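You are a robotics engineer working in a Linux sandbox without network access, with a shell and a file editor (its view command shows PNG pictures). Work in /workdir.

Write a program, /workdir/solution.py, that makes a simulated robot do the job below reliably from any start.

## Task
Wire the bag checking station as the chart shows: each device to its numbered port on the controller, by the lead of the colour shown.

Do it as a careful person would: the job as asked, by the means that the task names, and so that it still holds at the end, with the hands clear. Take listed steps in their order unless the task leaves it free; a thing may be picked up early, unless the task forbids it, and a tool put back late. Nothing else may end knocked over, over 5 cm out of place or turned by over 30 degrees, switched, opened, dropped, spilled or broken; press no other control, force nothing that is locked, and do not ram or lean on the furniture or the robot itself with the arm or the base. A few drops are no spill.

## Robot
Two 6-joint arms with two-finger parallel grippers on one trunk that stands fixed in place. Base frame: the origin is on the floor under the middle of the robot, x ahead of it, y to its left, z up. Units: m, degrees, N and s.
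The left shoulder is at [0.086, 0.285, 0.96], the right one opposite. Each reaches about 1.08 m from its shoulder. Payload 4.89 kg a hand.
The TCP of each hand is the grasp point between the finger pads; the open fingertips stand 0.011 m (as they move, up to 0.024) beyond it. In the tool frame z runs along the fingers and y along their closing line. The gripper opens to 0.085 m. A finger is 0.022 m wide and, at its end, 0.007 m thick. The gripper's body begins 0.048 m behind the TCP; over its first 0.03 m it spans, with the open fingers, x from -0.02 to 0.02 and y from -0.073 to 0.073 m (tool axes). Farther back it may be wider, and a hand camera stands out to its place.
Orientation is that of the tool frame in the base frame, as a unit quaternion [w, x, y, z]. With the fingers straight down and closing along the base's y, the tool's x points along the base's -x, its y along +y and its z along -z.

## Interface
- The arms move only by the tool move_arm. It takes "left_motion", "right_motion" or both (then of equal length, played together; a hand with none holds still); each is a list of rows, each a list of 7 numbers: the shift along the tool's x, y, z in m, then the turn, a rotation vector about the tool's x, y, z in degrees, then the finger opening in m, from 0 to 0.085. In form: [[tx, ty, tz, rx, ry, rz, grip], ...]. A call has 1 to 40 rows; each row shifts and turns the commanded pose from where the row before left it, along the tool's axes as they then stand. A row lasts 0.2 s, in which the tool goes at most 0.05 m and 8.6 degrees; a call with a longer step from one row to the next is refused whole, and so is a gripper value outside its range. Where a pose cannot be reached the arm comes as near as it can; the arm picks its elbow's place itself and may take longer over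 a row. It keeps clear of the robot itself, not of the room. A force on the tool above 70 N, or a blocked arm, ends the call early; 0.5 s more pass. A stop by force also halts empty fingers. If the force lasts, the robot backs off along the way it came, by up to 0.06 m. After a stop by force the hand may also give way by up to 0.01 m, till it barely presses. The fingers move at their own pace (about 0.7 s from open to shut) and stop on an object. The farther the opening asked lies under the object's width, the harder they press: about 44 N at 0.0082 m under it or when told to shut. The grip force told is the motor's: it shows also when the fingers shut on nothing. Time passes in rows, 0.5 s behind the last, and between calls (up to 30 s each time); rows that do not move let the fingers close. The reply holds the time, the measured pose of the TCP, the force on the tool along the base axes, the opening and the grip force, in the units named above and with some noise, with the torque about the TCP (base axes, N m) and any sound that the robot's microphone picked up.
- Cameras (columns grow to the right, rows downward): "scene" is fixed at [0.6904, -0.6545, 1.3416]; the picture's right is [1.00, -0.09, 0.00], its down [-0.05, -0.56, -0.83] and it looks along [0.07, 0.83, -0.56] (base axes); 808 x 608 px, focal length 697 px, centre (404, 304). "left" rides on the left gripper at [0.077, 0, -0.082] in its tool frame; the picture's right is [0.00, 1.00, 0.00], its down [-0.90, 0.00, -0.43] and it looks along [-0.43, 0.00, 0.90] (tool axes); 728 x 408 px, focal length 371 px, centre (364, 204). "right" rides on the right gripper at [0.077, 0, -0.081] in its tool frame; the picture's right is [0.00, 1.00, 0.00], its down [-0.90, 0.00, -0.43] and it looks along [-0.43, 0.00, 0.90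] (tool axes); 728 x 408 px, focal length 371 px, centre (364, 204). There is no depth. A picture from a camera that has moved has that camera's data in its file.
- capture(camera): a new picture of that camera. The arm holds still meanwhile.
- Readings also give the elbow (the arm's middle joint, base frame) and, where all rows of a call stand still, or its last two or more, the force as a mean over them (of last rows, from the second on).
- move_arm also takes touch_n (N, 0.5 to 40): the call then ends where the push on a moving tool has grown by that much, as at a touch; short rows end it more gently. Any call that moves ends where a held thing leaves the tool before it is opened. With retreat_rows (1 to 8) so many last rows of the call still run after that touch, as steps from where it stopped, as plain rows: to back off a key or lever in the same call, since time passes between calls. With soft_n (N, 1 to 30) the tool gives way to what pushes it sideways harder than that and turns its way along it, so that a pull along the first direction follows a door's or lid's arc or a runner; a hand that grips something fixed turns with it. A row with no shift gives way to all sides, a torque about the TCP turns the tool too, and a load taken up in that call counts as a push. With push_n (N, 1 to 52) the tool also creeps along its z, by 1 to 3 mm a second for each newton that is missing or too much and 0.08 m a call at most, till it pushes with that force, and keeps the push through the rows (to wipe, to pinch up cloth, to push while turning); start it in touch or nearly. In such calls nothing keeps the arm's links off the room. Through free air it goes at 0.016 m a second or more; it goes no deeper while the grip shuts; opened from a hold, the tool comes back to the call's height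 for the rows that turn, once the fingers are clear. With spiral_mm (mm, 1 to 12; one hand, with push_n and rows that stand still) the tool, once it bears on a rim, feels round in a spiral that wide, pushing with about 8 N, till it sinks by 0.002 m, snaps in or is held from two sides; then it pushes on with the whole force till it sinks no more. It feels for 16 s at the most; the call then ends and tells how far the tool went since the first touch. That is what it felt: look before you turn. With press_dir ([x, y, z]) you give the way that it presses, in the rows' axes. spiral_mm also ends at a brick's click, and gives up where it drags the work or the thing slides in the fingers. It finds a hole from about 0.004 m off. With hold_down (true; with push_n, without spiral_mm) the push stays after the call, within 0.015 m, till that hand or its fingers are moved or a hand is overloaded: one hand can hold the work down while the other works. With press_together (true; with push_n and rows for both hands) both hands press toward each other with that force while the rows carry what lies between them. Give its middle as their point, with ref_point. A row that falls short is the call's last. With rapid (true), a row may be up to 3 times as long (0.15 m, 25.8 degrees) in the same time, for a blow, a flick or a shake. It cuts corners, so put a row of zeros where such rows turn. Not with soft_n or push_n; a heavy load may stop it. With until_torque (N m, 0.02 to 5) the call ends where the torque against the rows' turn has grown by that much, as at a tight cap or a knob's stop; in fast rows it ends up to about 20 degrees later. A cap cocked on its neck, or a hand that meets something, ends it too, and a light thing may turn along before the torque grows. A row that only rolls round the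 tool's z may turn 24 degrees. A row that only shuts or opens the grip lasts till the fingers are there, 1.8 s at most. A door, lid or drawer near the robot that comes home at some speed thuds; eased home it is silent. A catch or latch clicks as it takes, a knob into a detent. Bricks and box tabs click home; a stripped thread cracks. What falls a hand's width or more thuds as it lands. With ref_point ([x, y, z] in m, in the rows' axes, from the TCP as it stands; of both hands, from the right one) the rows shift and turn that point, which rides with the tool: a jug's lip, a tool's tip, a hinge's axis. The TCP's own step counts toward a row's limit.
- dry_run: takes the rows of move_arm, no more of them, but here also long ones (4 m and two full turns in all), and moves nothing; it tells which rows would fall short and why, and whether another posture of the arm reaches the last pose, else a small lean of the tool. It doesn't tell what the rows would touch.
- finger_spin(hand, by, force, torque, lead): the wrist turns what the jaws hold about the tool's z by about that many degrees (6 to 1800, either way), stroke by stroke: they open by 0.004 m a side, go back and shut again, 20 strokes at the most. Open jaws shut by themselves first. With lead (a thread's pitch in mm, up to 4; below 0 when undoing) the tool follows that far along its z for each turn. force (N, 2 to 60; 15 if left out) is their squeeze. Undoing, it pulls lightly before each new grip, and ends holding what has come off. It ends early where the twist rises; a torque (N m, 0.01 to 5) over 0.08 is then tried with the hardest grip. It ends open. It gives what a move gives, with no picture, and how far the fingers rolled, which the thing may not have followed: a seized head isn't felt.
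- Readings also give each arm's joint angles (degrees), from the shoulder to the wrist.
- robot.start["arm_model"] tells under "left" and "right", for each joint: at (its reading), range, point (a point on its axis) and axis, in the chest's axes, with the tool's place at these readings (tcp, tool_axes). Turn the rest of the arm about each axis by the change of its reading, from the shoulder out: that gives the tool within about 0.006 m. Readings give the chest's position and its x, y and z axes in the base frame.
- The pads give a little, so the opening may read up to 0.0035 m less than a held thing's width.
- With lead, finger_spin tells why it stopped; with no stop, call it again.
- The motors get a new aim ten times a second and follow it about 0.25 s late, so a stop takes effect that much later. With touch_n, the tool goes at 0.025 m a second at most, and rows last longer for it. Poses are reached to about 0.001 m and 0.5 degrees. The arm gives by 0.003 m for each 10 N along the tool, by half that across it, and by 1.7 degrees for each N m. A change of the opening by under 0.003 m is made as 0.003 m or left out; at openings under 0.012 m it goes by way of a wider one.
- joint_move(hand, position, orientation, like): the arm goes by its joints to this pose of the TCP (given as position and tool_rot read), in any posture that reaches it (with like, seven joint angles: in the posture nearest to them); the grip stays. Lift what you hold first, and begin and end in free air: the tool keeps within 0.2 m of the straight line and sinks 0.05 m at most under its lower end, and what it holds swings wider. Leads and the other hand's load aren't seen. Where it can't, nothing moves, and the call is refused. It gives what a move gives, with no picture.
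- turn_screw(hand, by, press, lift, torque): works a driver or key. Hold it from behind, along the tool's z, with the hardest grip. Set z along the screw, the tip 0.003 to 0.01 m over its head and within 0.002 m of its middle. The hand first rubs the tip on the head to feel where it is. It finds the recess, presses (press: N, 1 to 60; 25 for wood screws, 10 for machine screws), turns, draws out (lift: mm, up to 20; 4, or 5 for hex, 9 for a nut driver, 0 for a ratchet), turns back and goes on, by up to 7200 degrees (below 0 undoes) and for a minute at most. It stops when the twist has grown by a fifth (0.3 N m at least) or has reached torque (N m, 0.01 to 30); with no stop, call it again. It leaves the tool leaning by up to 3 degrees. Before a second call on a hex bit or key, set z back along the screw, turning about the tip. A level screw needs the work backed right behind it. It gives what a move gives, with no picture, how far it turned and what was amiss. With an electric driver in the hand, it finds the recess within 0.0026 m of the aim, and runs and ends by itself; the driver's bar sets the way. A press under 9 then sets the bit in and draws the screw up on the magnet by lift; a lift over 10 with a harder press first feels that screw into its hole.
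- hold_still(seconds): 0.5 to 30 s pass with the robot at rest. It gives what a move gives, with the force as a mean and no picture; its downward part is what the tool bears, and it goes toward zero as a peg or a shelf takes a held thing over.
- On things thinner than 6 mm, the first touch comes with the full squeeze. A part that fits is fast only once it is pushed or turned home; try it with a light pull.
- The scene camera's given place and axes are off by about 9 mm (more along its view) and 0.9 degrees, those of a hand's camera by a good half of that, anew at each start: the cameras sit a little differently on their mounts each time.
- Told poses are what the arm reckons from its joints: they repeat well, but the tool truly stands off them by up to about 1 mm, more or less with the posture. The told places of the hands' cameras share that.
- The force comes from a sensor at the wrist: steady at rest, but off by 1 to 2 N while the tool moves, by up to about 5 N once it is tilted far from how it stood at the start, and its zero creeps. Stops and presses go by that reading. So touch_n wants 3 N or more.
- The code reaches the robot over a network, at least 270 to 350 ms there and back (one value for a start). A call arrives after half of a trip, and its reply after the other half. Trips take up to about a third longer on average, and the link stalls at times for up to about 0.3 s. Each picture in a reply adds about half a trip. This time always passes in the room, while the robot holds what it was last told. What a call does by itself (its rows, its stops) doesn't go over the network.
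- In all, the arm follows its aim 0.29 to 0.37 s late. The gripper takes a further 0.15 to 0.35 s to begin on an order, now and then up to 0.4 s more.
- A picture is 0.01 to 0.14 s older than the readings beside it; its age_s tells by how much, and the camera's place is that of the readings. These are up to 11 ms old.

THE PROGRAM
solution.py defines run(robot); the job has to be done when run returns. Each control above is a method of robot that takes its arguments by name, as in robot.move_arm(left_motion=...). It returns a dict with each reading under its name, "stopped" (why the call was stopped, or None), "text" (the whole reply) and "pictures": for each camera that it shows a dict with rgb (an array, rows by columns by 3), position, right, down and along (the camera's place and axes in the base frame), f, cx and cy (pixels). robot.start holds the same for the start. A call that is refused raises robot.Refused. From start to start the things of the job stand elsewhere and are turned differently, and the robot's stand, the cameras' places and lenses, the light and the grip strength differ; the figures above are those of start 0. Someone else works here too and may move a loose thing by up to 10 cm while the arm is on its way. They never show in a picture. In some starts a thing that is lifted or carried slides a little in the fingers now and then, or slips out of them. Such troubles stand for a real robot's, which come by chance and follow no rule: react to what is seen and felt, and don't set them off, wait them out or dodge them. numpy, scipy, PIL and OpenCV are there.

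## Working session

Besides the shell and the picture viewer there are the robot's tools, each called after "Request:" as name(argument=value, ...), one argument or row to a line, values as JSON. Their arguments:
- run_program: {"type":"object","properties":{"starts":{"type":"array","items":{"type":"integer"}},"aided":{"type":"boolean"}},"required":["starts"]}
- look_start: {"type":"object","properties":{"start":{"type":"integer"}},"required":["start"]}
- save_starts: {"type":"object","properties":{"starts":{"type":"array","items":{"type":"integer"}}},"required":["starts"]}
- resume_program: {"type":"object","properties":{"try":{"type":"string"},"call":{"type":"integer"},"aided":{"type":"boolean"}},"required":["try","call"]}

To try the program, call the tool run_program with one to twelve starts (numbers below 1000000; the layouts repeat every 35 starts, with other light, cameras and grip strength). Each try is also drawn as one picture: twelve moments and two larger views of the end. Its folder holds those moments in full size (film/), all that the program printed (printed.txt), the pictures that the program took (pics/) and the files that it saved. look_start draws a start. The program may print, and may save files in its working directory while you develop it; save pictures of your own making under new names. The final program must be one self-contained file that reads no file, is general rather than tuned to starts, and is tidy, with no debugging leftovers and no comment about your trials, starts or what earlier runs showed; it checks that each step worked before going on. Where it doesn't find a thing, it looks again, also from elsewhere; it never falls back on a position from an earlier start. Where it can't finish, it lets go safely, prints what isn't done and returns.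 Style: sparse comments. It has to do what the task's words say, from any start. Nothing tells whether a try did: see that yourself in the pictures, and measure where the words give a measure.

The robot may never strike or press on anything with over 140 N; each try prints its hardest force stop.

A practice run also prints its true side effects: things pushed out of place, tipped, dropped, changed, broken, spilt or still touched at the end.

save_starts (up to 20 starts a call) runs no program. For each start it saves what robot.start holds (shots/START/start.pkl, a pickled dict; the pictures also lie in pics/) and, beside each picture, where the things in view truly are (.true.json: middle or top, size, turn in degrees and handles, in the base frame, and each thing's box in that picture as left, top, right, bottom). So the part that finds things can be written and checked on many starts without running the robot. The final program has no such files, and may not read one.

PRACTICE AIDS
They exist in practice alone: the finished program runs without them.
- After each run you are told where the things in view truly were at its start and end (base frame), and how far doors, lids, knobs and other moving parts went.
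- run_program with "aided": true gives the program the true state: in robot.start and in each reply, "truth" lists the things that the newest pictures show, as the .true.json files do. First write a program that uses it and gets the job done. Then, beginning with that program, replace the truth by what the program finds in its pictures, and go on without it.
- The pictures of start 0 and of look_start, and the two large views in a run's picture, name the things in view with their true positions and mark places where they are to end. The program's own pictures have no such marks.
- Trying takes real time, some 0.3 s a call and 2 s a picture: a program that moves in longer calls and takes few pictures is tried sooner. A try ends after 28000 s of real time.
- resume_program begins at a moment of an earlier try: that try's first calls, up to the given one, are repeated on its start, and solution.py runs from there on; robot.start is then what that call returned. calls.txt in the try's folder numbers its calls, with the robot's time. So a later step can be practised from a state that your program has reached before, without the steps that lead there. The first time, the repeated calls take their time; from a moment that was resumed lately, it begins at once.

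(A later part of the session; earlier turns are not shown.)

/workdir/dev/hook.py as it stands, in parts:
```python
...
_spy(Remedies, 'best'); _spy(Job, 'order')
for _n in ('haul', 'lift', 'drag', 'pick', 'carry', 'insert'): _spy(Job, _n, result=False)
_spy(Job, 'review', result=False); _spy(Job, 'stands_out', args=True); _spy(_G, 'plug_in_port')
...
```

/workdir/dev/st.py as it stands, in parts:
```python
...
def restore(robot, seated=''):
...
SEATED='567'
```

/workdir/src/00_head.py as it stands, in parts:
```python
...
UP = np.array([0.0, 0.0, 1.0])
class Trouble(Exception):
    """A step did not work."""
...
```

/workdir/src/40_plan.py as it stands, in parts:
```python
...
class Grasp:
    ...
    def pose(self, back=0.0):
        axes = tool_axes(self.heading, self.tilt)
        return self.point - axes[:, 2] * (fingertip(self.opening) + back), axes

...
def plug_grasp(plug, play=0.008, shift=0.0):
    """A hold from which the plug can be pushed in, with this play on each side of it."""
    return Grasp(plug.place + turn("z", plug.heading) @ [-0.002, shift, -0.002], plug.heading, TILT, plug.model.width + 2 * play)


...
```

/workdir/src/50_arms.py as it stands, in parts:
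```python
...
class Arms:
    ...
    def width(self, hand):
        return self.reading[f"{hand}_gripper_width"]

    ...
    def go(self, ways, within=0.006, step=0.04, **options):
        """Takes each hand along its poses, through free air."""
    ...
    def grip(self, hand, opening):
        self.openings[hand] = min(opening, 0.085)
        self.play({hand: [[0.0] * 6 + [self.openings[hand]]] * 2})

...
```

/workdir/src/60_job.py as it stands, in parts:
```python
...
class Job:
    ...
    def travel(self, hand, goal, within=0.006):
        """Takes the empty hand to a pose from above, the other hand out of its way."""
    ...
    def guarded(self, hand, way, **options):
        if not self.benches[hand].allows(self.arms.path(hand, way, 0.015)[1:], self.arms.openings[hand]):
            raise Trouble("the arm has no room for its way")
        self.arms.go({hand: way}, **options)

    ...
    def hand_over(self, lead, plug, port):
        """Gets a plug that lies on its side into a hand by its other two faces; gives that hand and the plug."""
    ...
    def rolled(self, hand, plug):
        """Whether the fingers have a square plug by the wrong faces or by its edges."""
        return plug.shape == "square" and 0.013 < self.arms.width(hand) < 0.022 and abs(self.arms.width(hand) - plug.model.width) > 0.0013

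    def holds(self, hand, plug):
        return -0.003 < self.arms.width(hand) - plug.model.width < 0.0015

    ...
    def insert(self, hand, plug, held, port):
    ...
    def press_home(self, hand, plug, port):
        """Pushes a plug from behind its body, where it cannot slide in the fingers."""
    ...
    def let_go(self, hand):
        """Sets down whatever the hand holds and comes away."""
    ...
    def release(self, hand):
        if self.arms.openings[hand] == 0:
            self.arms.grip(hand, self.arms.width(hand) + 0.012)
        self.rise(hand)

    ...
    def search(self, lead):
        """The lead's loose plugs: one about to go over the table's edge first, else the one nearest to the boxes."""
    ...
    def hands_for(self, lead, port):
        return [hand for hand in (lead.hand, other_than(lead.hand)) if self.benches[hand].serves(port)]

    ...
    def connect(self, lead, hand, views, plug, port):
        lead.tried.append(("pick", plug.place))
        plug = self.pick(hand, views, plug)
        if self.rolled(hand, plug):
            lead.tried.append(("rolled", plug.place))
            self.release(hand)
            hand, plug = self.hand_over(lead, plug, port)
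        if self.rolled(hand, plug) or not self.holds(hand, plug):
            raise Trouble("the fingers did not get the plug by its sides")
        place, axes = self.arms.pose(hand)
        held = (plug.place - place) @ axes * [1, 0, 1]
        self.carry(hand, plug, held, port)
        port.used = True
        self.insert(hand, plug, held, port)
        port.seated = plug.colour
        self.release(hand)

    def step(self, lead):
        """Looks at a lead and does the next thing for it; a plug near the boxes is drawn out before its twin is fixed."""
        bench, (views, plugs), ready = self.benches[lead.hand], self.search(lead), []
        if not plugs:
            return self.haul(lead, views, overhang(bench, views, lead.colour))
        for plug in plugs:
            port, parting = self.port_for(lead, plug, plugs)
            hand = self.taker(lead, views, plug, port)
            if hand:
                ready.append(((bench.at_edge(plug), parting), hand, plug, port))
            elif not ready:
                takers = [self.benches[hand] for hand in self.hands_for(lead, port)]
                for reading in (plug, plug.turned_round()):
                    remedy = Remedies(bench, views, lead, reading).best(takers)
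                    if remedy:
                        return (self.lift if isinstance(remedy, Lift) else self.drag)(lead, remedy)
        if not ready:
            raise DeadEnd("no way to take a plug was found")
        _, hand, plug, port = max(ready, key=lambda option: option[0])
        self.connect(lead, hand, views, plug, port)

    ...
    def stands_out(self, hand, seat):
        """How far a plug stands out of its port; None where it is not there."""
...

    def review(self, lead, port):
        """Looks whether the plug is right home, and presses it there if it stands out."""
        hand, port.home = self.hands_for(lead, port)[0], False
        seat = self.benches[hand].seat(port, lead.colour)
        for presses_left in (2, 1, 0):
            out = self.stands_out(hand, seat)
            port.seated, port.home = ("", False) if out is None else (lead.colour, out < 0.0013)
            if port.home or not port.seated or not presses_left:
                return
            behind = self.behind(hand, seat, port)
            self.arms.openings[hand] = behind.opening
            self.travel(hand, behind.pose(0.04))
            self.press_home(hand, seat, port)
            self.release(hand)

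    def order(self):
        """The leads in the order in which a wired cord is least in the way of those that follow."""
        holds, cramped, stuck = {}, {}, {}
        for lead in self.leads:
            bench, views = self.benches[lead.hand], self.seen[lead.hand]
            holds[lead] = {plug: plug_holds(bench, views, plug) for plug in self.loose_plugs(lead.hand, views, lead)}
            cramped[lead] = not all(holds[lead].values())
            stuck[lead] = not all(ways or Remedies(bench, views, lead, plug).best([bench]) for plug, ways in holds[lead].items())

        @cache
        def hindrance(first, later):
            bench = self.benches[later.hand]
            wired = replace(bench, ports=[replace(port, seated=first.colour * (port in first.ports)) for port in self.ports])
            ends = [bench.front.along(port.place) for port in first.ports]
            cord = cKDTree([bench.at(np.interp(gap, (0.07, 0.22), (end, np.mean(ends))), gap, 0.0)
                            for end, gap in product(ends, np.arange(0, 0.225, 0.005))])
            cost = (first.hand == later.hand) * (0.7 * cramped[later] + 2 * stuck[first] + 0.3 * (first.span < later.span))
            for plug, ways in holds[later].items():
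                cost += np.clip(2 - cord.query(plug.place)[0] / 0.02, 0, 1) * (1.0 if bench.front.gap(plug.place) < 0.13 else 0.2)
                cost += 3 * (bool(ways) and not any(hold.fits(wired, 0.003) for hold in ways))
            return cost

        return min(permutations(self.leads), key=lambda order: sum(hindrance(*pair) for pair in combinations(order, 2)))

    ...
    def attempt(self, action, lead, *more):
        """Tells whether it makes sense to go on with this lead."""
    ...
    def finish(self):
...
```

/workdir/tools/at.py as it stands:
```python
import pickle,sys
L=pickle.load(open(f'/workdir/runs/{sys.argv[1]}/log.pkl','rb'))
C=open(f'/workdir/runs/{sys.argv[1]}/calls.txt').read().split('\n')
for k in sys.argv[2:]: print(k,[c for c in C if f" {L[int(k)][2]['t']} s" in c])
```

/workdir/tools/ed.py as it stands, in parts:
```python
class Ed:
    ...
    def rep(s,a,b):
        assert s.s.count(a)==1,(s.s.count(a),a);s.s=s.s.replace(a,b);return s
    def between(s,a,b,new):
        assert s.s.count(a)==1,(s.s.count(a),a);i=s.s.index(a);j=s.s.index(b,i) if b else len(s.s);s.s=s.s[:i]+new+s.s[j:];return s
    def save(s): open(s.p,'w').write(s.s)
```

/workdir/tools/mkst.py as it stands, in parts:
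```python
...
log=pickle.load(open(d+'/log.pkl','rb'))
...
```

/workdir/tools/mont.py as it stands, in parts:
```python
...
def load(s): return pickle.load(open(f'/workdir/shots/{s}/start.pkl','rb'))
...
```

```bash
cd /workdir && sed -n 268,292p src/60_job.py; sed -n 1,200p runs/071_start399/trace.txt | cut -c1-170 | sed -n 20,140p
```

```text
            raise Trouble("the plug slipped out of the fingers")

    def aim(self, hand, plug, held, port):
        """Sets the held plug level and square before its port; gives its middle and its tip in tool axes."""
        front, view, (place, axes) = self.benches[hand].front, self.arms.look(hand), self.arms.pose(hand)
        seen = fit_held(view, plug, held)
        port.place = sight_port(view, front, port)
        level = turn("z", front.heading) @ turn("y", seen.pose[4]) @ turn("z", -front.heading)
        square = turn("z", wrap(front.heading - heading_of(-axes[:, 0]))) @ level @ axes
        tip = (seen.tip() - place) @ axes
        self.guarded(hand, [(port.place - 0.004 * front.inward - square @ tip, square)], within=0.002)
        return (seen.place - place) @ axes, tip

    def push(self, hand, strokes, free, rockings=2):
        """Pushes till the plug snaps, easing off any force across its way and rocking it if it binds.

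        free is the force with no load."""
        inward = self.benches[hand].front.inward
        rocking = [turn(axis, degrees) for axis, degrees in product("yz", (-3, 6, -3))]
        for stroke, rock in [*((stroke, np.eye(3)) for stroke in strokes), *((0.001, rock) for rock in rocking * rockings)]:
            if "snap" in self.arms.heard:
                return True
            (place, axes), load = self.arms.pose(hand), self.arms.force(hand) - free
            give = np.clip((load - load @ inward * inward) / 6000, -0.001, 0.001)
            goal = (place + stroke * inward * (-load @ inward < 28) + give, rock @ axes)
 53   plan_grasp  -> G(0.711,0.100 h115 t20 w0.030 c0) 
 55   feel  -> True [0.7151 0.0921 0.7691] F[0.5, -0.1, 0.7]
 55   come_down  -> True 
 57   grip right 0.0000 -> None (0.0136, 23.6)
 59   fit_held  -> y(0.8474,-0.1355,0.7761 h1 p0 r-0 f0.91) 
 59   sight_port  -> [0.885, -0.1349, 0.7775] 
 61   feel  -> False [ 0.8507 -0.1346  0.8017] F[-2.8, -0.3, 0.5]
 62   play 36 [ 0.8523 -0.1348  0.8018] [-6.4, -0.8, 0.4] None 
 63   play 36 [ 0.856  -0.1343  0.802 ] [-16.4, -2.8, 2.1] None 
 64   play 36 [ 0.8596 -0.1344  0.8022] [-11.2, -1.2, 0.9] snap 
 65   grip right 0.0259 -> None (0.0257, 0.0)
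 67   comes_free  -> True 
 67 STEP yellow
 73   find_plugs  -> y(0.6962,0.0625,0.7467 h118 p-2 r0 f0.93) 
 73   plan_grasp  -> G(0.697,0.061 h118 t20 w0.030 c0) 
 73 CONNECT yellow left y(0.6962,0.0625,0.7467 h118 p-2 r0 f0.93) P(0.2356,0.7763)
 76   look_again  -> y(0.6971,0.0631,0.7463 h118 p-1 r0 f0.98) 
 76   plan_grasp  -> G(0.698,0.061 h118 t20 w0.030 c0) 
 78   feel  -> True [0.7016 0.0543 0.7658] F[-0.3, -0.5, 2.3]
 78   come_down  -> True 
 80   grip left 0.0000 -> None (0.0139, 23.3)
 82   fit_held  -> y(0.8442,0.2363,0.7755 h1 p0 r-0 f0.89) 
 82   sight_port  -> [0.8851, 0.2356, 0.7762] 
 84   feel  -> False [0.854  0.2349 0.7973] F[-5.7, -0.2, -0.8]
 85   play 36 [0.8557 0.2347 0.7975] [-10.4, 0.9, 0.0] None 
 86   play 36 [0.8613 0.235  0.7975] [-12.9, 0.3, 1.6] snap 
 87   grip left 0.0259 -> None (0.0257, 0.0)
 89   comes_free  -> True 
 89 STEP red
 95   find_plugs  -> r(0.7629,0.3120,0.7466 h-106 p2 r0 f0.94) r(0.8091,0.2992,0.7466 h-106 p1 r-0 f0.94) 
 95   plan_grasp  -> None 
 95   best  -> L(G(0.809,0.299 h74 t0 w0.023 c12) swing-7 draw0 -> r(0.7641,0.2392,0.7466 h-113 p0 r0 f0.00)) 
 97   look_again  -> r(0.8097,0.2987,0.7464 h-106 p2 r-0 f0.99) 
 99   feel  -> False [0.8099 0.299  0.7651] F[0.1, -0.1, 1.4]
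 99   come_down  -> False 
100   grip left 0.0000 -> None (0.0139, 24.2)
102   grip left 0.0259 -> None (0.0264, 0.2)
104   comes_free  -> True 
104 STEP red
110   find_plugs  -> r(0.7520,0.2816,0.7466 h-91 p1 r0 f0.94) r(0.7647,0.2388,0.7466 h-112 p-1 r0 f0.93) 
110   plan_grasp  -> G(0.765,0.241 h-112 t20 w0.030 c0) 
110   plan_grasp  -> G(0.749,0.284 h-91 t20 w0.026 c1) 
110 CONNECT red left r(0.7647,0.2388,0.7466 h-112 p-1 r0 f0.93) P(0.5560,0.7764)
112   look_again  -> r(0.7652,0.2395,0.7463 h-112 p-2 r0 f0.99) 
112   plan_grasp  -> G(0.766,0.241 h-112 t20 w0.030 c0) 
114   feel  -> True [0.7687 0.2496 0.7711] F[-0.5, -1.9, 2.2]
114   come_down  -> True 
116   grip left 0.0000 -> None (0.0127, 23.9)
118   fit_held  -> r(0.8489,0.5556,0.7730 h0 p-0 r-0 f0.84) 
118   sight_port  -> [0.8846, 0.5557, 0.7766] 
120   feel  -> False [0.8471 0.5552 0.807 ] F[-0.6, 0.2, -0.7]
121   play 36 [0.8495 0.5544 0.8062] [-3.1, 0.3, 0.1] None 
122   play 36 [0.8531 0.5547 0.8063] [-10.4, -0.3, 1.4] None 
123   play 36 [0.8542 0.5551 0.8065] [-16.5, -0.4, 1.7] None 
124   play spiral [0.856  0.5586 0.8087] [-0.8, 0.2, 0.1] None d): the held thing left the tool; the commanded pose is now the 
125   play 36 [0.8586 0.5588 0.8089] [-0.2, 0.1, -0.1] None 
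126   play 36 [0.8616 0.5583 0.8091] [-0.6, 0.4, 0.0] None 
127   play 36 [0.8647 0.5588 0.809 ] [-0.8, 0.5, 1.2] None 
128   play 36 [0.8665 0.5583 0.8093] [-4.2, -0.4, 1.5] None 
129   play 36 [0.8655 0.5584 0.8086] [-10.1, -1.4, 0.0] None 
130   play 36 [0.8675 0.5584 0.8098] [-9.2, -0.6, 2.4] None 
131   play 36 [0.8668 0.5582 0.809 ] [-14.1, -0.4, 0.7] None 
132   play 36 [0.8666 0.5592 0.8087] [-15.4, 2.3, 0.8] None 
133   play 36 [0.8669 0.5573 0.8092] [-21.3, -2.3, 1.2] None 
134   play 36 [0.8668 0.5581 0.8091] [-23.0, 0.4, 1.6] None 
135   play 36 [0.866  0.558  0.8082] [-27.3, 0.1, -0.2] None 
136   play 36 [0.868  0.5583 0.8103] [-25.1, -0.6, 2.6] None 
137   play 36 [0.8672 0.5583 0.8094] [-29.7, -0.6, 1.7] None 
138   play 36 [0.867  0.559  0.8093] [-31.5, 0.5, 1.3] None 
139   play 36 [0.867  0.5572 0.8094] [-31.9, -1.3, 1.4] None 
140   play 36 [0.8669 0.5581 0.8094] [-32.2, 0.3, 1.9] None 
141   !! fit_held the plug does not sit well in the fingers
142   grip left 0.0120 -> None (0.0121, 0.0)
143   play 5.5 [0.8662 0.557  0.8141] [-4.4, 0.6, 0.5] None d): the force on the tool changed by as much as was asked; the c
143   comes_free  -> False 
143 SHED left
147   comes_free  -> True 
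147 STEP red
153   find_plugs  -> r(0.7524,0.3561,0.7466 h-104 p4 r0 f0.95) r(0.8766,0.5857,0.7467 h169 p-1 r0 f0.25) 
153   plan_grasp  -> None 
153   best  -> None 
153   best  -> None 
153   plan_grasp  -> G(0.753,0.358 h-104 t20 w0.026 c0) 
153 CONNECT red left r(0.7524,0.3561,0.7466 h-104 p4 r0 f0.95) P(0.5557,0.7766)
155   look_again  -> r(0.7532,0.3571,0.7463 h-103 p-2 r0 f0.99) 
155   plan_grasp  -> G(0.754,0.359 h-103 t20 w0.026 c0) 
157   feel  -> True [0.7549 0.367  0.7659] F[-0.3, -0.3, 1.5]
157   come_down  -> True 
159   grip left 0.0000 -> None (0.0136, 23.5)
160   play 9 [0.825  0.5553 0.804 ] [-2.6, 0.1, -0.9] None nd): the force on the tool changed by as much as was asked; the 
160   !! carry a move was stopped: stopped in row 19 (left hand): the force on the tool changed by as much as was asked; the commanded pose now lies on the row's line, as
162   feel  -> True [0.7767 0.5552 0.7704] F[-0.5, 1.1, 1.0]
163   grip left 0.0256 -> None (0.0257, 0.0)
165   comes_free  -> True 
165 STEP red
171   find_plugs  -> r(0.7980,0.5330,0.7465 h-40 p-2 r0 f0.84) r(0.8749,0.5845,0.7467 h169 p-2 r0 f0.26) 
171   plan_grasp  -> None 
171   best  -> None 
171   best  -> None 
171   plan_grasp  -> None 
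171   best  -> L(G(0.804,0.528 h-40 t0 w0.023 c50) swing-63 draw0 -> r(0.6780,0.4730,0.7465 h-103 p0 r0 f0.00)) 
173   look_again  -> r(0.7984,0.5340,0.7464 h-42 p-2 r0 f0.99) 
175   feel  -> False [0.8054 0.5291 0.7685] F[-0.4, -0.7, 0.8]
175   come_down  -> False 
176   grip left 0.0000 -> None (0.0139, 23.5)
178   grip left 0.0259 -> None (0.026, 0.1)
180   comes_free  -> True 
180 STEP red
186   find_plugs  -> r(0.6781,0.4716,0.7466 h-103 p2 r0 f0.88) r(0.8755,0.5850,0.7467 h169 p-2 r-0 f0.27) 
186   plan_grasp  -> None 
186   best  -> None 
186   best  -> None 
186   plan_grasp  -> G(0.679,0.474 h-103 t20 w0.030 c0) 
186 CONNECT red left r(0.6781,0.4716,0.7466 h-103 p2 r0 f0.88) P(0.1856,0.7764)
188   look_again  -> r(0.6792,0.4733,0.7464 h-103 p-2 r0 f0.99) 
188   plan_grasp  -> G(0.680,0.475 h-103 t20 w0.030 c0) 
190   feel  -> True [0.6817 0.4825 0.7659] F[-0.5, -1.3, 1.9]
190   come_down  -> True 
192   grip left 0.0000 -> None (0.0136, 23.5)
194   fit_held  -> r(0.8452,0.1863,0.7744 h-1 p-0 r-0 f0.93) 
194   sight_port  -> [0.8851, 0.1859, 0.7762] 
```

```bash
cd /workdir && grep -n "def plug_in_port" -A22 src/35_table.py; grep -n "def fit_held" -A25 src/35_table.py;  grep -n "class Port" -A14 src/20_station.py; grep -n "def seat" -A8 src/40_plan.py; grep -n "def plug_grasp" -A8 src/40_plan.py; grep -n "class Grasp" -A50 src/40_plan.py; cat dev/st.py | cut -c1-200; cat tools/build.sh
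```

```text
149:def plug_in_port(view, seat):
150-    """The plug where it shows in its port, home or part way out."""
151-    guesses = [Plug(seat.colour, seat.shape, np.r_[seat.points([-out, 0, 0]), seat.pose[3:]]) for out in (0.0, 0.006)]
152-    return max((fit_plug([view], guess, [0.004, 0.002, 0.0003, 5, 2, 2]) for guess in guesses), key=lambda found: found.fit)
153-
154-
155-def snared(view):
156-    """Whether a cord hangs on the raised hand: it then shows as a thick streak from the fingers' roots."""
157-    thick = [cv2.morphologyEx(colour_mask(view, colour), cv2.MORPH_OPEN, disc(5), borderValue=0) for colour in HUES]
158-    return any(top + height > len(mask) - 9 and height > 75 and area < 0.35 * height ** 2
159-               for mask in thick for _, top, _, height, area in cv2.connectedComponentsWithStats(mask)[2][1:])
160-
161-
162-def cord_offset(view, colour, pinch, table):
163-    """The shift across the fingers that brings the cord midway between them."""
164-    across, steps = toward(pinch.heading + 90), np.arange(-0.008, 0.0081, 0.0005)
165-    middle = pinch.point * [1, 1, 0] + (table + 0.002) * UP - 0.006 * (pinch.tilt > 0) * toward(pinch.heading)
166-    points = middle + np.multiply.outer(steps, across) + np.multiply.outer([-0.004, 0, 0.004], toward(pinch.heading))[:, None]
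167-    levels = ndimage.gaussian_filter1d(sample(colour_mask(view, colour), view.pixels(points)).mean(0), 3)
168-    best = np.argmax(levels * (1 - 30 * np.abs(steps)))
169-    if levels[best] < 0.5:
170-        raise Trouble("the cord is no longer where it was")
171-    return steps[best] * across
127:def fit_held(view, plug, held):
128-    """The plug between the fingers, which may have slid or swung in them; a swing too small to be seen well is none."""
129-    place, axes = view.tool
130-    heading = heading_of(axes[:, 1]) - 90
131-    pitch = np.degrees(np.arctan2(axes[:, 2] @ toward(heading), -axes[2, 2])) - TILT
132-    best = None
133-    for slide, swing in ((0, 0), (0.006, 0), (-0.006, 0), (0, 20), (0, -20)):
134-        middle = place + axes @ held + slide * toward(heading)
135-        guess = Plug(plug.colour, plug.shape, np.r_[middle, heading, pitch + swing, 0])
136-        found = fit_plug([view], guess, [0.003, 0.002, 0.003, 1, 6, 1], reaches=(0.004, 0.002, 0.001, 0.001))
137-        if best is None or found.fit > best.fit + 0.03:
138-            best = found
139-        if best.fit > 0.9:
140-            break
141-    if best.fit < 0.5:
142-        raise Trouble("the plug does not sit well in the fingers")
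143-    if -4 < best.pose[4] - pitch < 6:
144-        best.pose[4] = pitch
145-        best = fit_plug([view], best, [0.003, 0.002, 0.003, 1, 0.1, 1], reaches=(0.001, 0.001))
146-    return best
147-
148-
149-def plug_in_port(view, seat):
150-    """The plug where it shows in its port, home or part way out."""
151-    guesses = [Plug(seat.colour, seat.shape, np.r_[seat.points([-out, 0, 0]), seat.pose[3:]]) for out in (0.0, 0.006)]
152-    return max((fit_plug([view], guess, [0.004, 0.002, 0.0003, 5, 2, 2]) for guess in guesses), key=lambda found: found.fit)
152:class Port:
153-    place: np.ndarray
154-    shape: str
155-    on_controller: bool
156-    seated: str = ""
157-    used: bool = False
158-    home: bool = False
159-
160-
161-def port_pattern(shape, on_controller, cell):
162-    """A dark hole with a thin light rim, on a dark or a light face."""
163-    fine = cell / 4
164-    across, down = (4 * (2 * round(half / cell) + 1) for half in ((0.011, 0.0085) if shape == "square" else (0.008, 0.008)))
165-    x, y = np.meshgrid((np.arange(across) - (across - 1) / 2) * fine, (np.arange(down) - (down - 1) / 2) * fine)
166-    outside = np.maximum(np.abs(x) - 0.0065, np.abs(y) - 0.0045) if shape == "square" else np.hypot(x, y) - 0.0032
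100:    def seat(self, port, colour):
101-        """The plug as it sits when it is home."""
102-        middle = self.front.at(self.front.along(port.place), port.place[2]) - self.front.inward * MODELS[port.shape].length / 2
103-        return Plug(colour, port.shape, np.r_[middle, self.front.heading, 0, 0])
104-
105-
106-class Clutter:
107-    """Tells where leads may be, leaving out the given pieces of the own one and what is thinner than thickness."""
108-
160:def plug_grasp(plug, play=0.008, shift=0.0):
161-    """A hold from which the plug can be pushed in, with this play on each side of it."""
162-    return Grasp(plug.place + turn("z", plug.heading) @ [-0.002, shift, -0.002], plug.heading, TILT, plug.model.width + 2 * play)
163-
164-
165-def plan_grasp(bench, views, plug, spare, earlier=()):
166-    """The least crowded way to take the plug for pushing it in, if there is a free one."""
167-    clutter, half = Clutter(views, plug.place, plug.colour, [*plug_parts(plug)[:2], *earlier]), plug.model.width / 2
168-    over = box_corners(np.arange(-0.012, 0.027, 0.002), (-0.002, 0.002), (0.006, 0.009, 0.012))
137:class Grasp:
138-    """point is where the middle between the fingertips goes."""
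139-    point: np.ndarray
140-    heading: float
141-    tilt: float
142-    opening: float
143-    crowding: float = 0.0
144-
145-    def pose(self, back=0.0):
146-        axes = tool_axes(self.heading, self.tilt)
147-        return self.point - axes[:, 2] * (fingertip(self.opening) + back), axes
148-
149-    def fits(self, bench, spare):
150-        return bench.allows([bench.above(self.pose(0.05)), self.pose(0.05), self.pose()], self.opening, spare)
151-
152-    def swept(self, left, right):
153-        """Points that the fingers pass as they come down and shut on a thing reaching this far to each side."""
154-        outer = self.opening / 2 + 0.007
155-        across = np.r_[np.arange(-outer, -right, 0.0015), np.arange(outer, left, -0.0015)]
156-        local = box_corners(np.linspace(-0.011, 0.011, 9), across, np.arange(0, -0.045, -0.002))
157-        return self.point + local @ self.pose()[1].T
158-
159-
160-def plug_grasp(plug, play=0.008, shift=0.0):
161-    """A hold from which the plug can be pushed in, with this play on each side of it."""
162-    return Grasp(plug.place + turn("z", plug.heading) @ [-0.002, shift, -0.002], plug.heading, TILT, plug.model.width + 2 * play)
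163-
164-
165-def plan_grasp(bench, views, plug, spare, earlier=()):
166-    """The least crowded way to take the plug for pushing it in, if there is a free one."""
167-    clutter, half = Clutter(views, plug.place, plug.colour, [*plug_parts(plug)[:2], *earlier]), plug.model.width / 2
168-    over = box_corners(np.arange(-0.012, 0.027, 0.002), (-0.002, 0.002), (0.006, 0.009, 0.012))
169-    under = box_corners(np.arange(-0.013, 0.01, 0.001), (-half - 0.001, -half, half, half + 0.001), (-0.005, -0.003))
170-    grasps = []
171-    for play, shift in ((0.008, 0), (0.006, 0), (0.006, 0.003), (0.006, -0.003), (0.004, 0), (0.004, 0.0015), (0.004, -0.0015)):
172-        grasp = plug_grasp(plug, play, shift)
173-        passed = [grasp.swept(half - shift + 0.002, half + shift + 0.002), plug.points(over), plug.points(under)]
174-        grasp.crowding = clutter.taken(np.vstack(passed)).sum()
175-        if grasp.crowding <= 20 and grasp.fits(bench, spare):
176-            grasps.append(grasp)
177-    return min(grasps, key=lambda grasp: max(grasp.crowding, 3), default=None)
178-
179-
180-def plug_holds(bench, views, plug):
181-    """Ways to lift the plug just to lay it elsewhere; the fingertips stay above any cord beside it."""
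182-    parts, half = plug_parts(plug)[:2], plug.model.width / 2
183-    cords, plugs = (Clutter(views, plug.place, plug.colour, parts, thickness=thickness) for thickness in (0.0, 0.01))
184-    holds = []
185-    for about, tilt, along in product((0, 180), (0.0, 15.0, 30.0, 45.0), (0.0, 0.008, -0.008)):
186-        heading, middle = wrap(plug.heading + about), plug.points([along, 0, 0]) * [1, 1, 0]
187-        point = middle + 0.006 * (tilt > 0) * toward(heading) + (bench.table + 0.0015 + 0.011 * np.sin(np.radians(tilt))) * UP

STATE=({'left': [0.0004322306990497551, -0.004177186444398227, -0.0009139943107949851, 0.0016476715122237995, 0.00749125009975297, 0.005547073027865463], 'right': [-0.0013387930528802995, -0.000637434
ARM={'arm_model': {'left': {'at': [1.01, -1.72, 0.0, 103.25, 101.58, 89.98, 1.04], 'range': [[-170.0, 170.0], [-95.0, 112.0], [0.0, 0.0], [2.0, 164.0], [-66.0, 273.0], [-170.0, 170.0], [-175.0, 175.0]
_L=Linkage.__init__
Linkage.__init__=lambda s,st,h:_L(s,ARM,h)
def restore(robot, seated=''):
    job = Job(robot); A = job.arms
    M, B, P = STATE
    A.mounts.update({h: np.array(m) for h, m in M.items()}); job.ports += [Port(np.array(p[0]), *p[1:]) for p in P]
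    job.benches = {h: Bench(Front(np.array(b[0]), b[1]), b[2], job.ports, job.linkages[h]) for h, b in B.items()}
    p = job.ports
    job.leads = [Lead('blue', 1, [p[2], p[1]], 'left'), Lead('yellow', 2, [p[3], p[7]], 'right'), Lead('red', 3, [p[4], p[0]], 'left'), Lead('green', 4, [p[5], p[6]], 'right')]
    for lead in job.leads:
        for port in lead.ports:
            if str(p.index(port)) in seated: port.seated = lead.colour; port.used = True
    for h in HANDS: A.openings[h] = 0.0 if A.reading[h + '_gripper_force'] > 10 else min(0.085, A.width(h))
    return job
SEATED='567'
#!/bin/bash
cd /workdir; cat src/*.py "$@" > solution.py; python -c "import ast;ast.parse(open('solution.py').read())"; python -m pyflakes solution.py 2>/dev/null | head; wc -l solution.py
```

```bash
cd /workdir && grep -n "stands_out\|PRESS\|!!\|review" runs/071_start399/trace.txt | cut -c1-170; python tools/show.py 071_start399:118,141,153 ; cat tools/show.py | head -30
```

```text
91:141   !! fit_held the plug does not sit well in the fingers
110:160   !! carry a move was stopped: stopped in row 19 (left hand): the force on the tool changed by as much as was asked; the commanded pose now lies on the row's line
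151:207   !! step no way to take a plug was found
274:372   stands_out left r(0.8706,0.5557,0.7766 h0 p0 r0 f0.00) -> 0.0070 
276:375 PRESS_HOME left r(0.8706,0.5557,0.7766 h0 p0 r0 f0.00) P(0.5557,0.7766)
300:401   stands_out left r(0.8706,0.5557,0.7766 h0 p0 r0 f0.00) -> 0.0077 
301:402 PRESS_HOME left r(0.8706,0.5557,0.7766 h0 p0 r0 f0.00) P(0.5557,0.7766)
325:428   stands_out left r(0.8706,0.5557,0.7766 h0 p0 r0 f0.00) -> 0.0077 
327:430   stands_out left b(0.8708,0.4156,0.7765 h0 p0 r0 f0.00) -> 0.0001 
329:432   stands_out left b(0.8710,0.2856,0.7764 h0 p0 r0 f0.00) -> 0.0011 
332:436   stands_out left y(0.8711,0.2356,0.7762 h0 p0 r0 f0.00) -> -0.0001 
334:438   stands_out left r(0.8711,0.1858,0.7762 h0 p0 r0 f0.00) -> 0.0000 
337:442   stands_out left g(0.8712,0.1358,0.7762 h0 p0 r0 f0.00) -> 0.0003 
340:447   stands_out right g(0.8704,0.0050,0.7779 h0 p0 r0 f0.00) -> -0.0000 
342:449   stands_out right y(0.8710,-0.1349,0.7775 h0 p0 r0 f0.00) -> 0.0001 
344:452   stands_out left r(0.8706,0.5557,0.7766 h0 p0 r0 f0.00) -> 0.0077 
346:455 PRESS_HOME left r(0.8706,0.5557,0.7766 h0 p0 r0 f0.00) P(0.5557,0.7766)
373:487   stands_out left r(0.8706,0.5557,0.7766 h0 p0 r0 f0.00) -> None 
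375:489   stands_out left b(0.8708,0.4156,0.7765 h0 p0 r0 f0.00) -> 0.0002 
378:493   stands_out left b(0.8710,0.2856,0.7764 h0 p0 r0 f0.00) -> 0.0012 
381:497   stands_out left y(0.8711,0.2356,0.7762 h0 p0 r0 f0.00) -> -0.0002 
383:499   stands_out left r(0.8711,0.1858,0.7762 h0 p0 r0 f0.00) -> -0.0002 
386:503   stands_out left g(0.8712,0.1358,0.7762 h0 p0 r0 f0.00) -> 0.0000 
388:506   stands_out right g(0.8704,0.0050,0.7779 h0 p0 r0 f0.00) -> -0.0003 
391:510   stands_out right y(0.8710,-0.1349,0.7775 h0 p0 r0 f0.00) -> -0.0000 
423:553   stands_out left r(0.8706,0.5556,0.7763 h0 p0 r0 f0.00) -> -0.0006 
426:557   stands_out left b(0.8708,0.4156,0.7765 h0 p0 r0 f0.00) -> -0.0003 
428:559   stands_out left b(0.8710,0.2856,0.7764 h0 p0 r0 f0.00) -> 0.0011 
430:561   stands_out left y(0.8711,0.2356,0.7762 h0 p0 r0 f0.00) -> -0.0005 
433:565   stands_out left r(0.8711,0.1858,0.7762 h0 p0 r0 f0.00) -> -0.0002 
435:567   stands_out left g(0.8712,0.1358,0.7762 h0 p0 r0 f0.00) -> 0.0001 
437:570   stands_out right g(0.8704,0.0050,0.7779 h0 p0 r0 f0.00) -> -0.0000 
439:572   stands_out right y(0.8710,-0.1349,0.7775 h0 p0 r0 f0.00) -> -0.0001 
exec(open('/workdir/tools/load.py').read())
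ims=[]
for a in sys.argv[1:]:
    run,ks=a.split(':');R=Run(run).setup()
    for k in ks.split(','):
        v=R.before(int(k),1)[0];ims.append(label(v.rgb,f'{run[-2:]}:{v.n}'))
mont(ims,2,'/workdir/view/a.png')
```

View /workdir/view/a.png

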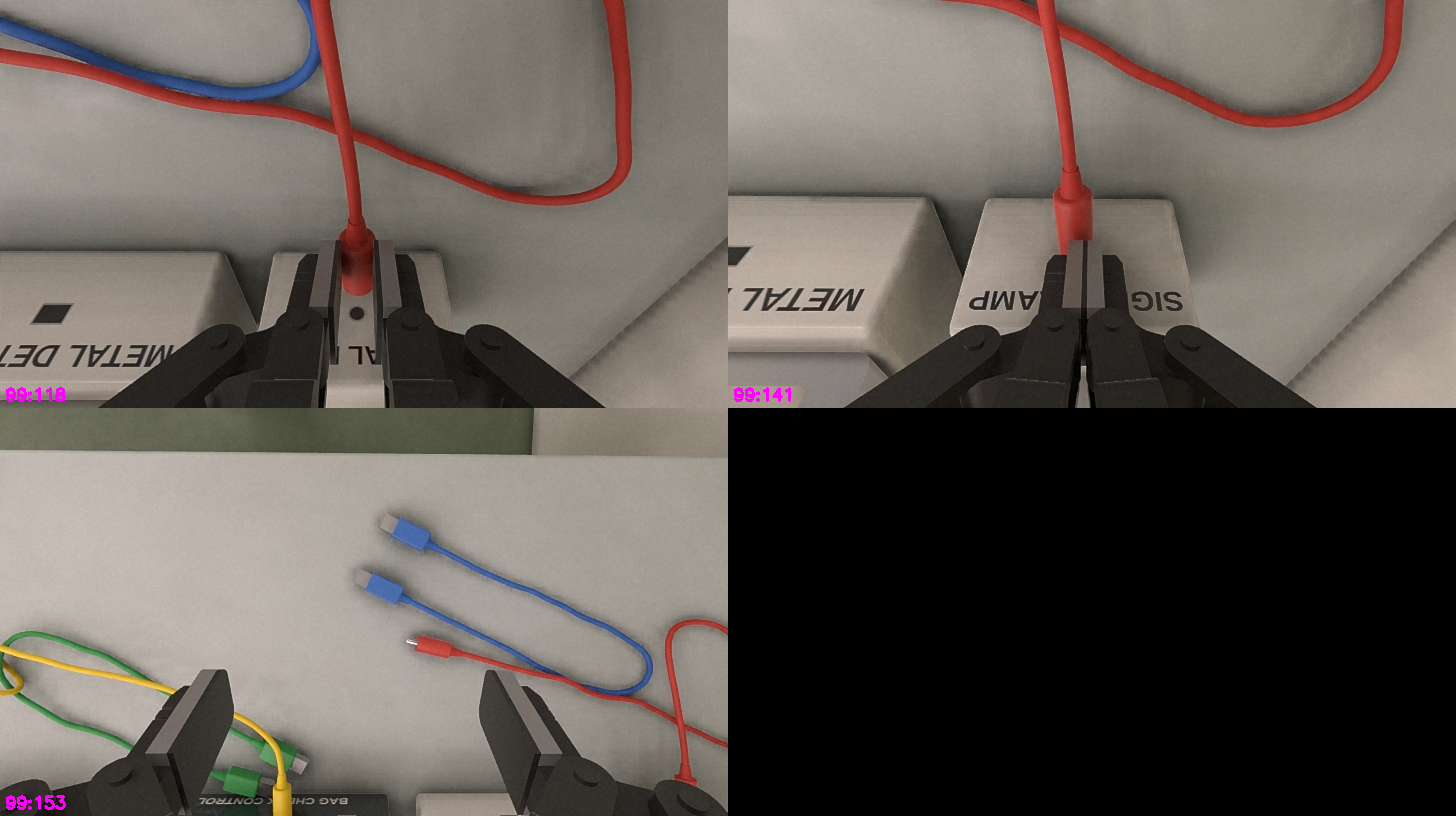

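```bash
cd /workdir && python tools/show.py 071_start399:372,401 && cp view/a.png view/b.png; python tools/show.py 071_start399:118,141,153; sed -n 272,302p runs/071_start399/trace.txt | cut -c1-150
```

```text
370   comes_free  -> True 
372   plug_in_port  -> r(0.8636,0.5548,0.7765 h2 p0 r0 f0.97) 
372   stands_out left r(0.8706,0.5557,0.7766 h0 p0 r0 f0.00) -> 0.0070 
374   comes_free  -> True 
375 PRESS_HOME left r(0.8706,0.5557,0.7766 h0 p0 r0 f0.00) P(0.5557,0.7766)
376   grip left 0.0240 -> None (0.0239, 0.0)
378   grip left 0.0000 -> None (0.0037, 22.7)
379   play 36 [0.8299 0.5557 0.7939] [-8.7, 0.2, -0.9] None 
380   play 36 [0.8307 0.5557 0.794 ] [-12.5, -0.2, -0.9] None 
381   play 36 [0.8321 0.5554 0.7933] [-16.7, 0.9, -0.9] None 
382   play 36 [0.8332 0.5557 0.7923] [-25.8, -0.8, -1.1] None 
383   play 36 [0.8336 0.5556 0.7916] [-31.1, 0.4, -1.1] None 
384   play 36 [0.8337 0.5555 0.7914] [-30.8, 0.2, -0.9] None 
385   play 36 [0.8334 0.5557 0.79  ] [-33.2, -1.0, -0.9] None 
386   play 36 [0.8348 0.5554 0.7914] [-29.2, 1.0, -0.9] None 
387   play 36 [0.8341 0.5555 0.7903] [-30.5, 0.6, -0.7] None 
388   play 36 [0.8343 0.5563 0.7901] [-30.0, 1.6, -0.5] None 
389   play 36 [0.8342 0.5547 0.7898] [-31.6, -1.1, -1.1] None 
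390   play 36 [0.8344 0.5554 0.7901] [-30.3, -0.2, -0.8] None 
391   play 36 [0.8337 0.5555 0.7892] [-33.5, -0.6, -0.4] None 
392   play 36 [0.8351 0.5554 0.7904] [-28.9, 1.8, -0.9] None 
393   play 36 [0.8342 0.5553 0.7895] [-31.7, -0.6, -0.8] None 
394   play 36 [0.8343 0.5562 0.7898] [-29.9, 1.1, -0.6] None 
395   play 36 [0.8343 0.5548 0.7897] [-30.4, -2.4, 0.0] None 
396   play 36 [0.8344 0.5554 0.7895] [-30.0, 0.1, -0.8] None 
397   grip left 0.0157 -> None (0.0161, 0.1)
399   comes_free  -> True 
401   plug_in_port  -> r(0.8628,0.5553,0.7765 h0 p0 r0 f0.96) 
401   stands_out left r(0.8706,0.5557,0.7766 h0 p0 r0 f0.00) -> 0.0077 
402 PRESS_HOME left r(0.8706,0.5557,0.7766 h0 p0 r0 f0.00) P(0.5557,0.7766)
403   grip left 0.0240 -> None (0.0236, 0.2)
```

```bash
cd /workdir && python - <<'E'
import pickle
L=pickle.load(open('runs/071_start399/log.pkl','rb'))
for k in range(116,128): print(k,L[k][0],L[k][2].get('left_gripper_width'),L[k][2].get('t'),(L[k][2].get('stopped') or '')[:80])
E
python tools/at.py 071_start399 117 119 123 124 146; sed -n 52,100p src/40_plan.py; cat tools/ed.py; cat tools/mkst.py
```

```text
116 move_arm 0.0127 251.3 
117 move_arm 0.0127 269.3 
118 capture None None 
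119 move_arm 0.0127 271.1 
120 move_arm 0.0127 273.8 
121 move_arm 0.0127 274.9 
122 move_arm 0.0127 276.3 
123 move_arm 0.0127 277.6 
124 move_arm 0.0 281.4 stopped in row 3 (left hand): the held thing left the tool; the commanded pose i
125 move_arm 0.0 282.7 
126 move_arm 0.0 284.0 
127 move_arm 0.0 285.4 
117 ['117 269.3 s move_arm']
119 ['119 271.1 s move_arm']
123 ['123 277.6 s move_arm']
124 ['124 281.4 s move_arm']
146 ['146 321.3 s move_arm']


@dataclass
class Bench:
    """The station as one hand knows it."""
    front: Front
    table: float
    ports: list
    arm: Linkage

    def at(self, along, gap, height):
        return self.front.at(along, self.table + height) - gap * self.front.inward

    def above(self, pose):
        """The pose raised to where the hand can pass over everything on the table."""
        return self.at(self.front.along(pose[0]), max(self.front.gap(pose[0]), 0.07), max(pose[0][2] - self.table, 0.17)), pose[1]

    def at_edge(self, plug):
        return self.front.gap(plug.place) > TABLE_DEPTH - 0.025

    def from_wall(self, points):
        return self.front.along(points).min() - self.front.along(self.ports[0].place) + WALL_ROOM

    def room(self, pose, opening):
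        """How far the hand in this pose stays from the boxes, the plugs in them and what stands beside them."""
        points = pose[0] + hand_points(round(opening, 3)) @ pose[1].T
        along, gap, height = self.front.along(points), self.front.gap(points), points[:, 2] - self.table
        blocks = [(gap + back, height - top) for back, top in TIERS]
        blocks.append((self.front.along(self.ports[-1].place) + SIDE_ROOM - along, height - 0.2))
        blocks += [(np.hypot(along - self.front.along(port.place), points[:, 2] - port.place[2]) - 0.009, gap - 0.035)
                   for port in self.ports if port.seated]
        return min(np.linalg.norm(np.maximum(blocks, 0), axis=1).min(), self.from_wall(points))

    def allows(self, poses, opening, spare=0.0):
        """Whether hand and arm get through these poses with this much to spare."""
        if min(self.room(pose, opening) for pose in poses) <= spare:
            return False
        angles = self.arm.home
        for pose in poses:
            angles = self.arm.solve(pose, angles) if spare else self.arm.solve(pose, angles, margin=-0.03)
            if angles is None or self.from_wall(self.arm.stand(angles)[0]) < 0.045 + spare:
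                return False
        return True

    def serves(self, port):
        """Whether the arm reaches the port with some bend left in it."""
        return self.arm.solve(Grasp(port.place + 0.015 * self.front.inward, self.front.heading, TILT, 0.016).pose(), self.arm.home) is not None

    def seat(self, port, colour):
class Ed:
    def __init__(s,p): s.p='/workdir/'+p;s.s=open(s.p).read()
    def rep(s,a,b):
        assert s.s.count(a)==1,(s.s.count(a),a);s.s=s.s.replace(a,b);return s
    def between(s,a,b,new):
        assert s.s.count(a)==1,(s.s.count(a),a);i=s.s.index(a);j=s.s.index(b,i) if b else len(s.s);s.s=s.s[:i]+new+s.s[j:];return s
    def save(s): open(s.p,'w').write(s.s)
import pickle,numpy as np,sys
d='/workdir/runs/'+sys.argv[1]
M,B,P=pickle.load(open(d+'/state.pkl','rb'))
l=lambda x: x.tolist() if isinstance(x,(np.ndarray,np.generic)) else x
s=({h:l(m) for h,m in M.items()},{h:[l(x) for x in b] for h,b in B.items()},[[l(x) for x in p] for p in P])
log=pickle.load(open(d+'/log.pkl','rb'))
open('/workdir/dev/st.py','w').write('\nSTATE='+repr(s)+'\nARM='+repr({k:log[0][2][k] for k in ('arm_model','chest position','chest axes')})+'''
_L=Linkage.__init__
Linkage.__init__=lambda s,st,h:_L(s,ARM,h)
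def restore(robot, seated=''):
    job = Job(robot); A = job.arms
    M, B, P = STATE
    A.mounts.update({h: np.array(m) for h, m in M.items()}); job.ports += [Port(np.array(p[0]), *p[1:]) for p in P]
    job.benches = {h: Bench(Front(np.array(b[0]), b[1]), b[2], job.ports, job.linkages[h]) for h, b in B.items()}
    p = job.ports
    job.leads = [Lead('blue', 1, [p[2], p[1]], 'left'), Lead('yellow', 2, [p[3], p[7]], 'right'), Lead('red', 3, [p[4], p[0]], 'left'), Lead('green', 4, [p[5], p[6]], 'right')]
    for lead in job.leads:
        for port in lead.ports:
            if str(p.index(port)) in seated: port.seated = lead.colour; port.used = True
    for h in HANDS: A.openings[h] = 0.0 if A.reading[h + '_gripper_force'] > 10 else min(0.085, A.width(h))
    return job
''')
```

```bash
cd /workdir && rm -rf /tmp/src_071 && cp -r src /tmp/src_071 && python - <<'E'
exec(open('tools/ed.py').read())
Ed('src/20_station.py').rep("    used: bool = False\n","    used: bool = False\n    in_doubt: bool = False\n").save()
e=Ed('src/60_job.py')
e.rep('''            if "snap" in self.arms.heard:
                return True
            (place, axes), load''','''            if "snap" in self.arms.heard:
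                return True
            if self.arms.width(hand) < 0.002:
                raise Trouble("the plug slipped out of the fingers")
            (place, axes), load''')
e.rep('''            hand, plug = self.hand_over(lead, plug, port)
        if self.rolled(hand, plug) or not self.holds(hand, plug):
''','''            hand, plug = self.hand_over(lead, plug, port)
        self.deliver(hand, plug, port)

    def deliver(self, hand, plug, port):
        if self.rolled(hand, plug) or not self.holds(hand, plug):
''')
e.rep('''        port.used = True
        self.insert(hand, plug, held, port)
        port.seated = plug.colour
''','''        port.used = port.in_doubt = True
        self.insert(hand, plug, held, port)
        port.seated, port.in_doubt = plug.colour, False
''')
e.rep('''        bench, (views, plugs), ready = self.benches[lead.hand], self.search(lead), []
''','''        for port in lead.ports:
            if port.in_doubt:
                return self.review(lead, port)
        bench, (views, plugs), ready = self.benches[lead.hand], self.search(lead), []
''')
e.between('''    def review(self, lead, port):''','''    def order(self):''','''    def draw_out(self, hand, seat, out):
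        """Takes a plug that hangs in its port's mouth by the body; gives it as it is then held."""
        inward = self.benches[hand].front.inward
        grasp = plug_grasp(seat)
        grasp.point -= out * inward + 0.004 * UP
        self.arms.openings[hand] = grasp.opening
        self.travel(hand, grasp.pose(0.04))
        self.guarded(hand, [grasp.pose()], within=0.002, touch_n=5.5)
        self.arms.grip(hand, 0.0)
        place, axes = self.arms.pose(hand)
        self.arms.go({hand: [(place - 0.02 * inward, axes)]}, step=0.005)
        return replace(seat, pose=np.r_[seat.place - (out + 0.02) * inward, seat.pose[3:]])

    def review(self, lead, port):
        """Looks whether the plug is right home; presses it there if it stands out a little, else puts it in anew."""
        hand, port.home, port.in_doubt = self.hands_for(lead, port)[0], False, False
        seat = self.benches[hand].seat(port, lead.colour)
        for tries_left in (2, 1, 0):
            out = self.stands_out(hand, seat)
            port.seated, port.home = ("", False) if out is None else (lead.colour, out < 0.0013)
            if port.home or not port.seated or not tries_left:
                return
            if out > 0.004:
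                port.seated = ""
                self.deliver(hand, self.draw_out(hand, seat, out), port)
            else:
                behind = self.behind(hand, seat, port)
                self.arms.openings[hand] = behind.opening
                self.travel(hand, behind.pose(0.04))
                self.press_home(hand, seat, port)
                self.release(hand)

''')
e.save()
E
sed -i "s/for _n in ('haul', 'lift', 'drag', 'pick', 'carry', 'insert')/for _n in ('haul', 'lift', 'drag', 'pick', 'carry', 'insert', 'draw_out')/" dev/hook.py
cat > dev/e24.py <<'E'

def run(robot):
    job = restore(robot, SEATED); lead = job.leads[LEAD]
    pickle.dump((job.arms.mounts, {h: (b.front.point, b.front.heading, b.table) for h, b in job.benches.items()}, [(p.place, p.shape, p.on_controller) for p in job.ports]), open('state.pkl', 'wb'))
    job.ports[DOUBT].used = job.ports[DOUBT].in_doubt = True
    job.let_go(lead.hand)
    for _ in range(6):
        if not lead.open_ports or not job.attempt(job.step, lead): break
    job.finish()
E
python tools/mkst.py 071_start399; echo "SEATED='37'; LEAD=2; DOUBT=0" >> dev/st.py; tools/build.sh dev/st.py dev/e24.py dev/hook.py; grep -n "LEADS\|order" runs/071_start399/trace.txt | cut -c1-300
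```

```text
2052 solution.py
7: 45 LEADS [(1, 'blue', 'P(0.2857,0.7764) P(0.4159,0.7764)'), (2, 'yellow', 'P(0.2356,0.7763) P(-0.1349,0.7776)'), (3, 'red', 'P(0.1856,0.7764) P(0.5560,0.7764)'), (4, 'green', 'P(0.1354,0.7762) P(0.0053,0.7776)')]
13: 45   order  -> yellow red blue green 
```

Request:
resume_program(
  try="071_start399",
  call=124,
)

```text
start 399: the program ran to its end; ended at 380 s after 43 calls; force stops 0; side effects: none; picture: runs/072_start399/film.png
truly, at the start (base frame, m): blue lead middle [0.74, 0.445, 0.743]; blue plug middle [0.661, 0.334, 0.747], turned 155.0 degrees; blue plug middle [0.704, 0.313, 0.747], turned 155.0 degrees; yellow lead middle [0.772, -0.046, 0.743]; yellow plug middle [0.68, 0.094, 0.747], turned 28.0 degrees; yellow plug middle [0.712, 0.102, 0.747], turned 25.0 degrees; red lead middle [0.83, 0.463, 0.743]; red plug middle [0.763, 0.312, 0.747], turned 164.0 degrees; red plug middle [0.81, 0.299, 0.747], turned 164.0 degrees; green lead middle [0.826, -0.031, 0.744]; green plug middle [0.818, 0.105, 0.747], turned -2.0 degrees; green plug middle [0.861, 0.102, 0.747], turned -7.0 degrees
truly, at the end (base frame, m): blue lead middle [0.712, 0.384, 0.743]; blue plug middle [0.631, 0.281, 0.747], turned 160.0 degrees; blue plug middle [0.67, 0.248, 0.747], turned 154.0 degrees; yellow lead middle [0.783, 0.026, 0.771]; yellow plug middle [0.871, 0.235, 0.778], turned -90.0 degrees; yellow plug middle [0.871, -0.135, 0.779], turned -90.0 degrees; red lead middle [0.785, 0.402, 0.762]; red plug middle [0.871, 0.185, 0.778], turned 90.0 degrees; red plug middle [0.87, 0.555, 0.777], turned -90.0 degrees; green lead middle [0.803, 0.09, 0.745]; green plug middle [0.847, 0.227, 0.747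], turned -27.0 degrees; green plug middle [0.872, 0.196, 0.747], turned -15.0 degrees; cracked wheel middle [0.771, -0.54, 0.824], turned -90.0 degrees
Not done: the blue lead is not home in the controller's port 1
Not done: the blue lead is not home in its device
Not done: the yellow lead is not home in the controller's port 2
Not done: the yellow lead is not home in its device
Not done: the red lead is not home in the controller's port 3
Not done: the green lead is not home in the controller's port 4
Not done: the green lead is not home in its device
```

```bash
cd /workdir && cat runs/072_start399/trace.txt | cut -c1-150
```

```text
  1   grip left 0.0120 -> None (0.0121, 0.1)
  3   comes_free  -> True 
  3 STEP red
  5   plug_in_port  -> r(0.8647,0.5547,0.7763 h2 p0 r0 f0.97) 
  5   stands_out left r(0.8706,0.5560,0.7764 h0 p0 r0 f0.00) -> 0.0059 
  8   grip left 0.0000 -> None (0.0136, 24.6)
 11   fit_held  -> r(0.8421,0.5567,0.7769 h-0 p0 r-0 f0.85) 
 11   sight_port  -> [0.8846, 0.5557, 0.7766] 
 13   feel  -> False [0.8542 0.5551 0.7921] F[-8.3, -0.4, 0.8]
 14   play 36 [0.8555 0.5549 0.7926] [-15.7, 1.0, 1.7] None 
 15   play 36 [0.8603 0.5548 0.7924] [-23.4, -0.7, 2.5] snap 
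 16   grip left 0.0256 -> None (0.0257, 0.1)
 18   comes_free  -> True 
 20   plug_in_port  -> r(0.8700,0.5557,0.7763 h0 p-0 r0 f0.97) 
 20   stands_out left r(0.8706,0.5560,0.7764 h0 p0 r0 f0.00) -> 0.0006 
 20 STEP red
 26   find_plugs  -> r(0.7519,0.3565,0.7466 h-104 p2 r-0 f0.93) 
 26   plan_grasp  -> G(0.755,0.358 h-104 t20 w0.026 c0) 
 26 CONNECT red left r(0.7519,0.3565,0.7466 h-104 p2 r-0 f0.93) P(0.1856,0.7764)
 28   look_again  -> r(0.7524,0.3576,0.7463 h-104 p-2 r0 f0.99) 
 28   plan_grasp  -> G(0.756,0.359 h-104 t20 w0.026 c0) 
 30   feel  -> True [0.7574 0.3668 0.7661] F[-0.3, -0.7, 1.3]
 30   come_down  -> True 
 32   grip left 0.0000 -> None (0.0139, 23.6)
 34   fit_held  -> r(0.8465,0.1857,0.7747 h-0 p-0 r-0 f0.91) 
 34   sight_port  -> [0.8851, 0.1856, 0.7765] 
 36   feel  -> False [0.8525 0.1851 0.7979] F[-5.4, -0.2, 0.2]
 37   play 36 [0.8542 0.1847 0.798 ] [-9.5, 0.5, 1.3] None 
 38   play 36 [0.8599 0.1848 0.798 ] [-10.5, 1.4, 0.1] snap 
 39   grip left 0.0259 -> None (0.0257, 0.1)
 41   comes_free  -> True 
 43 END t 379.7 cpu 2.6
```

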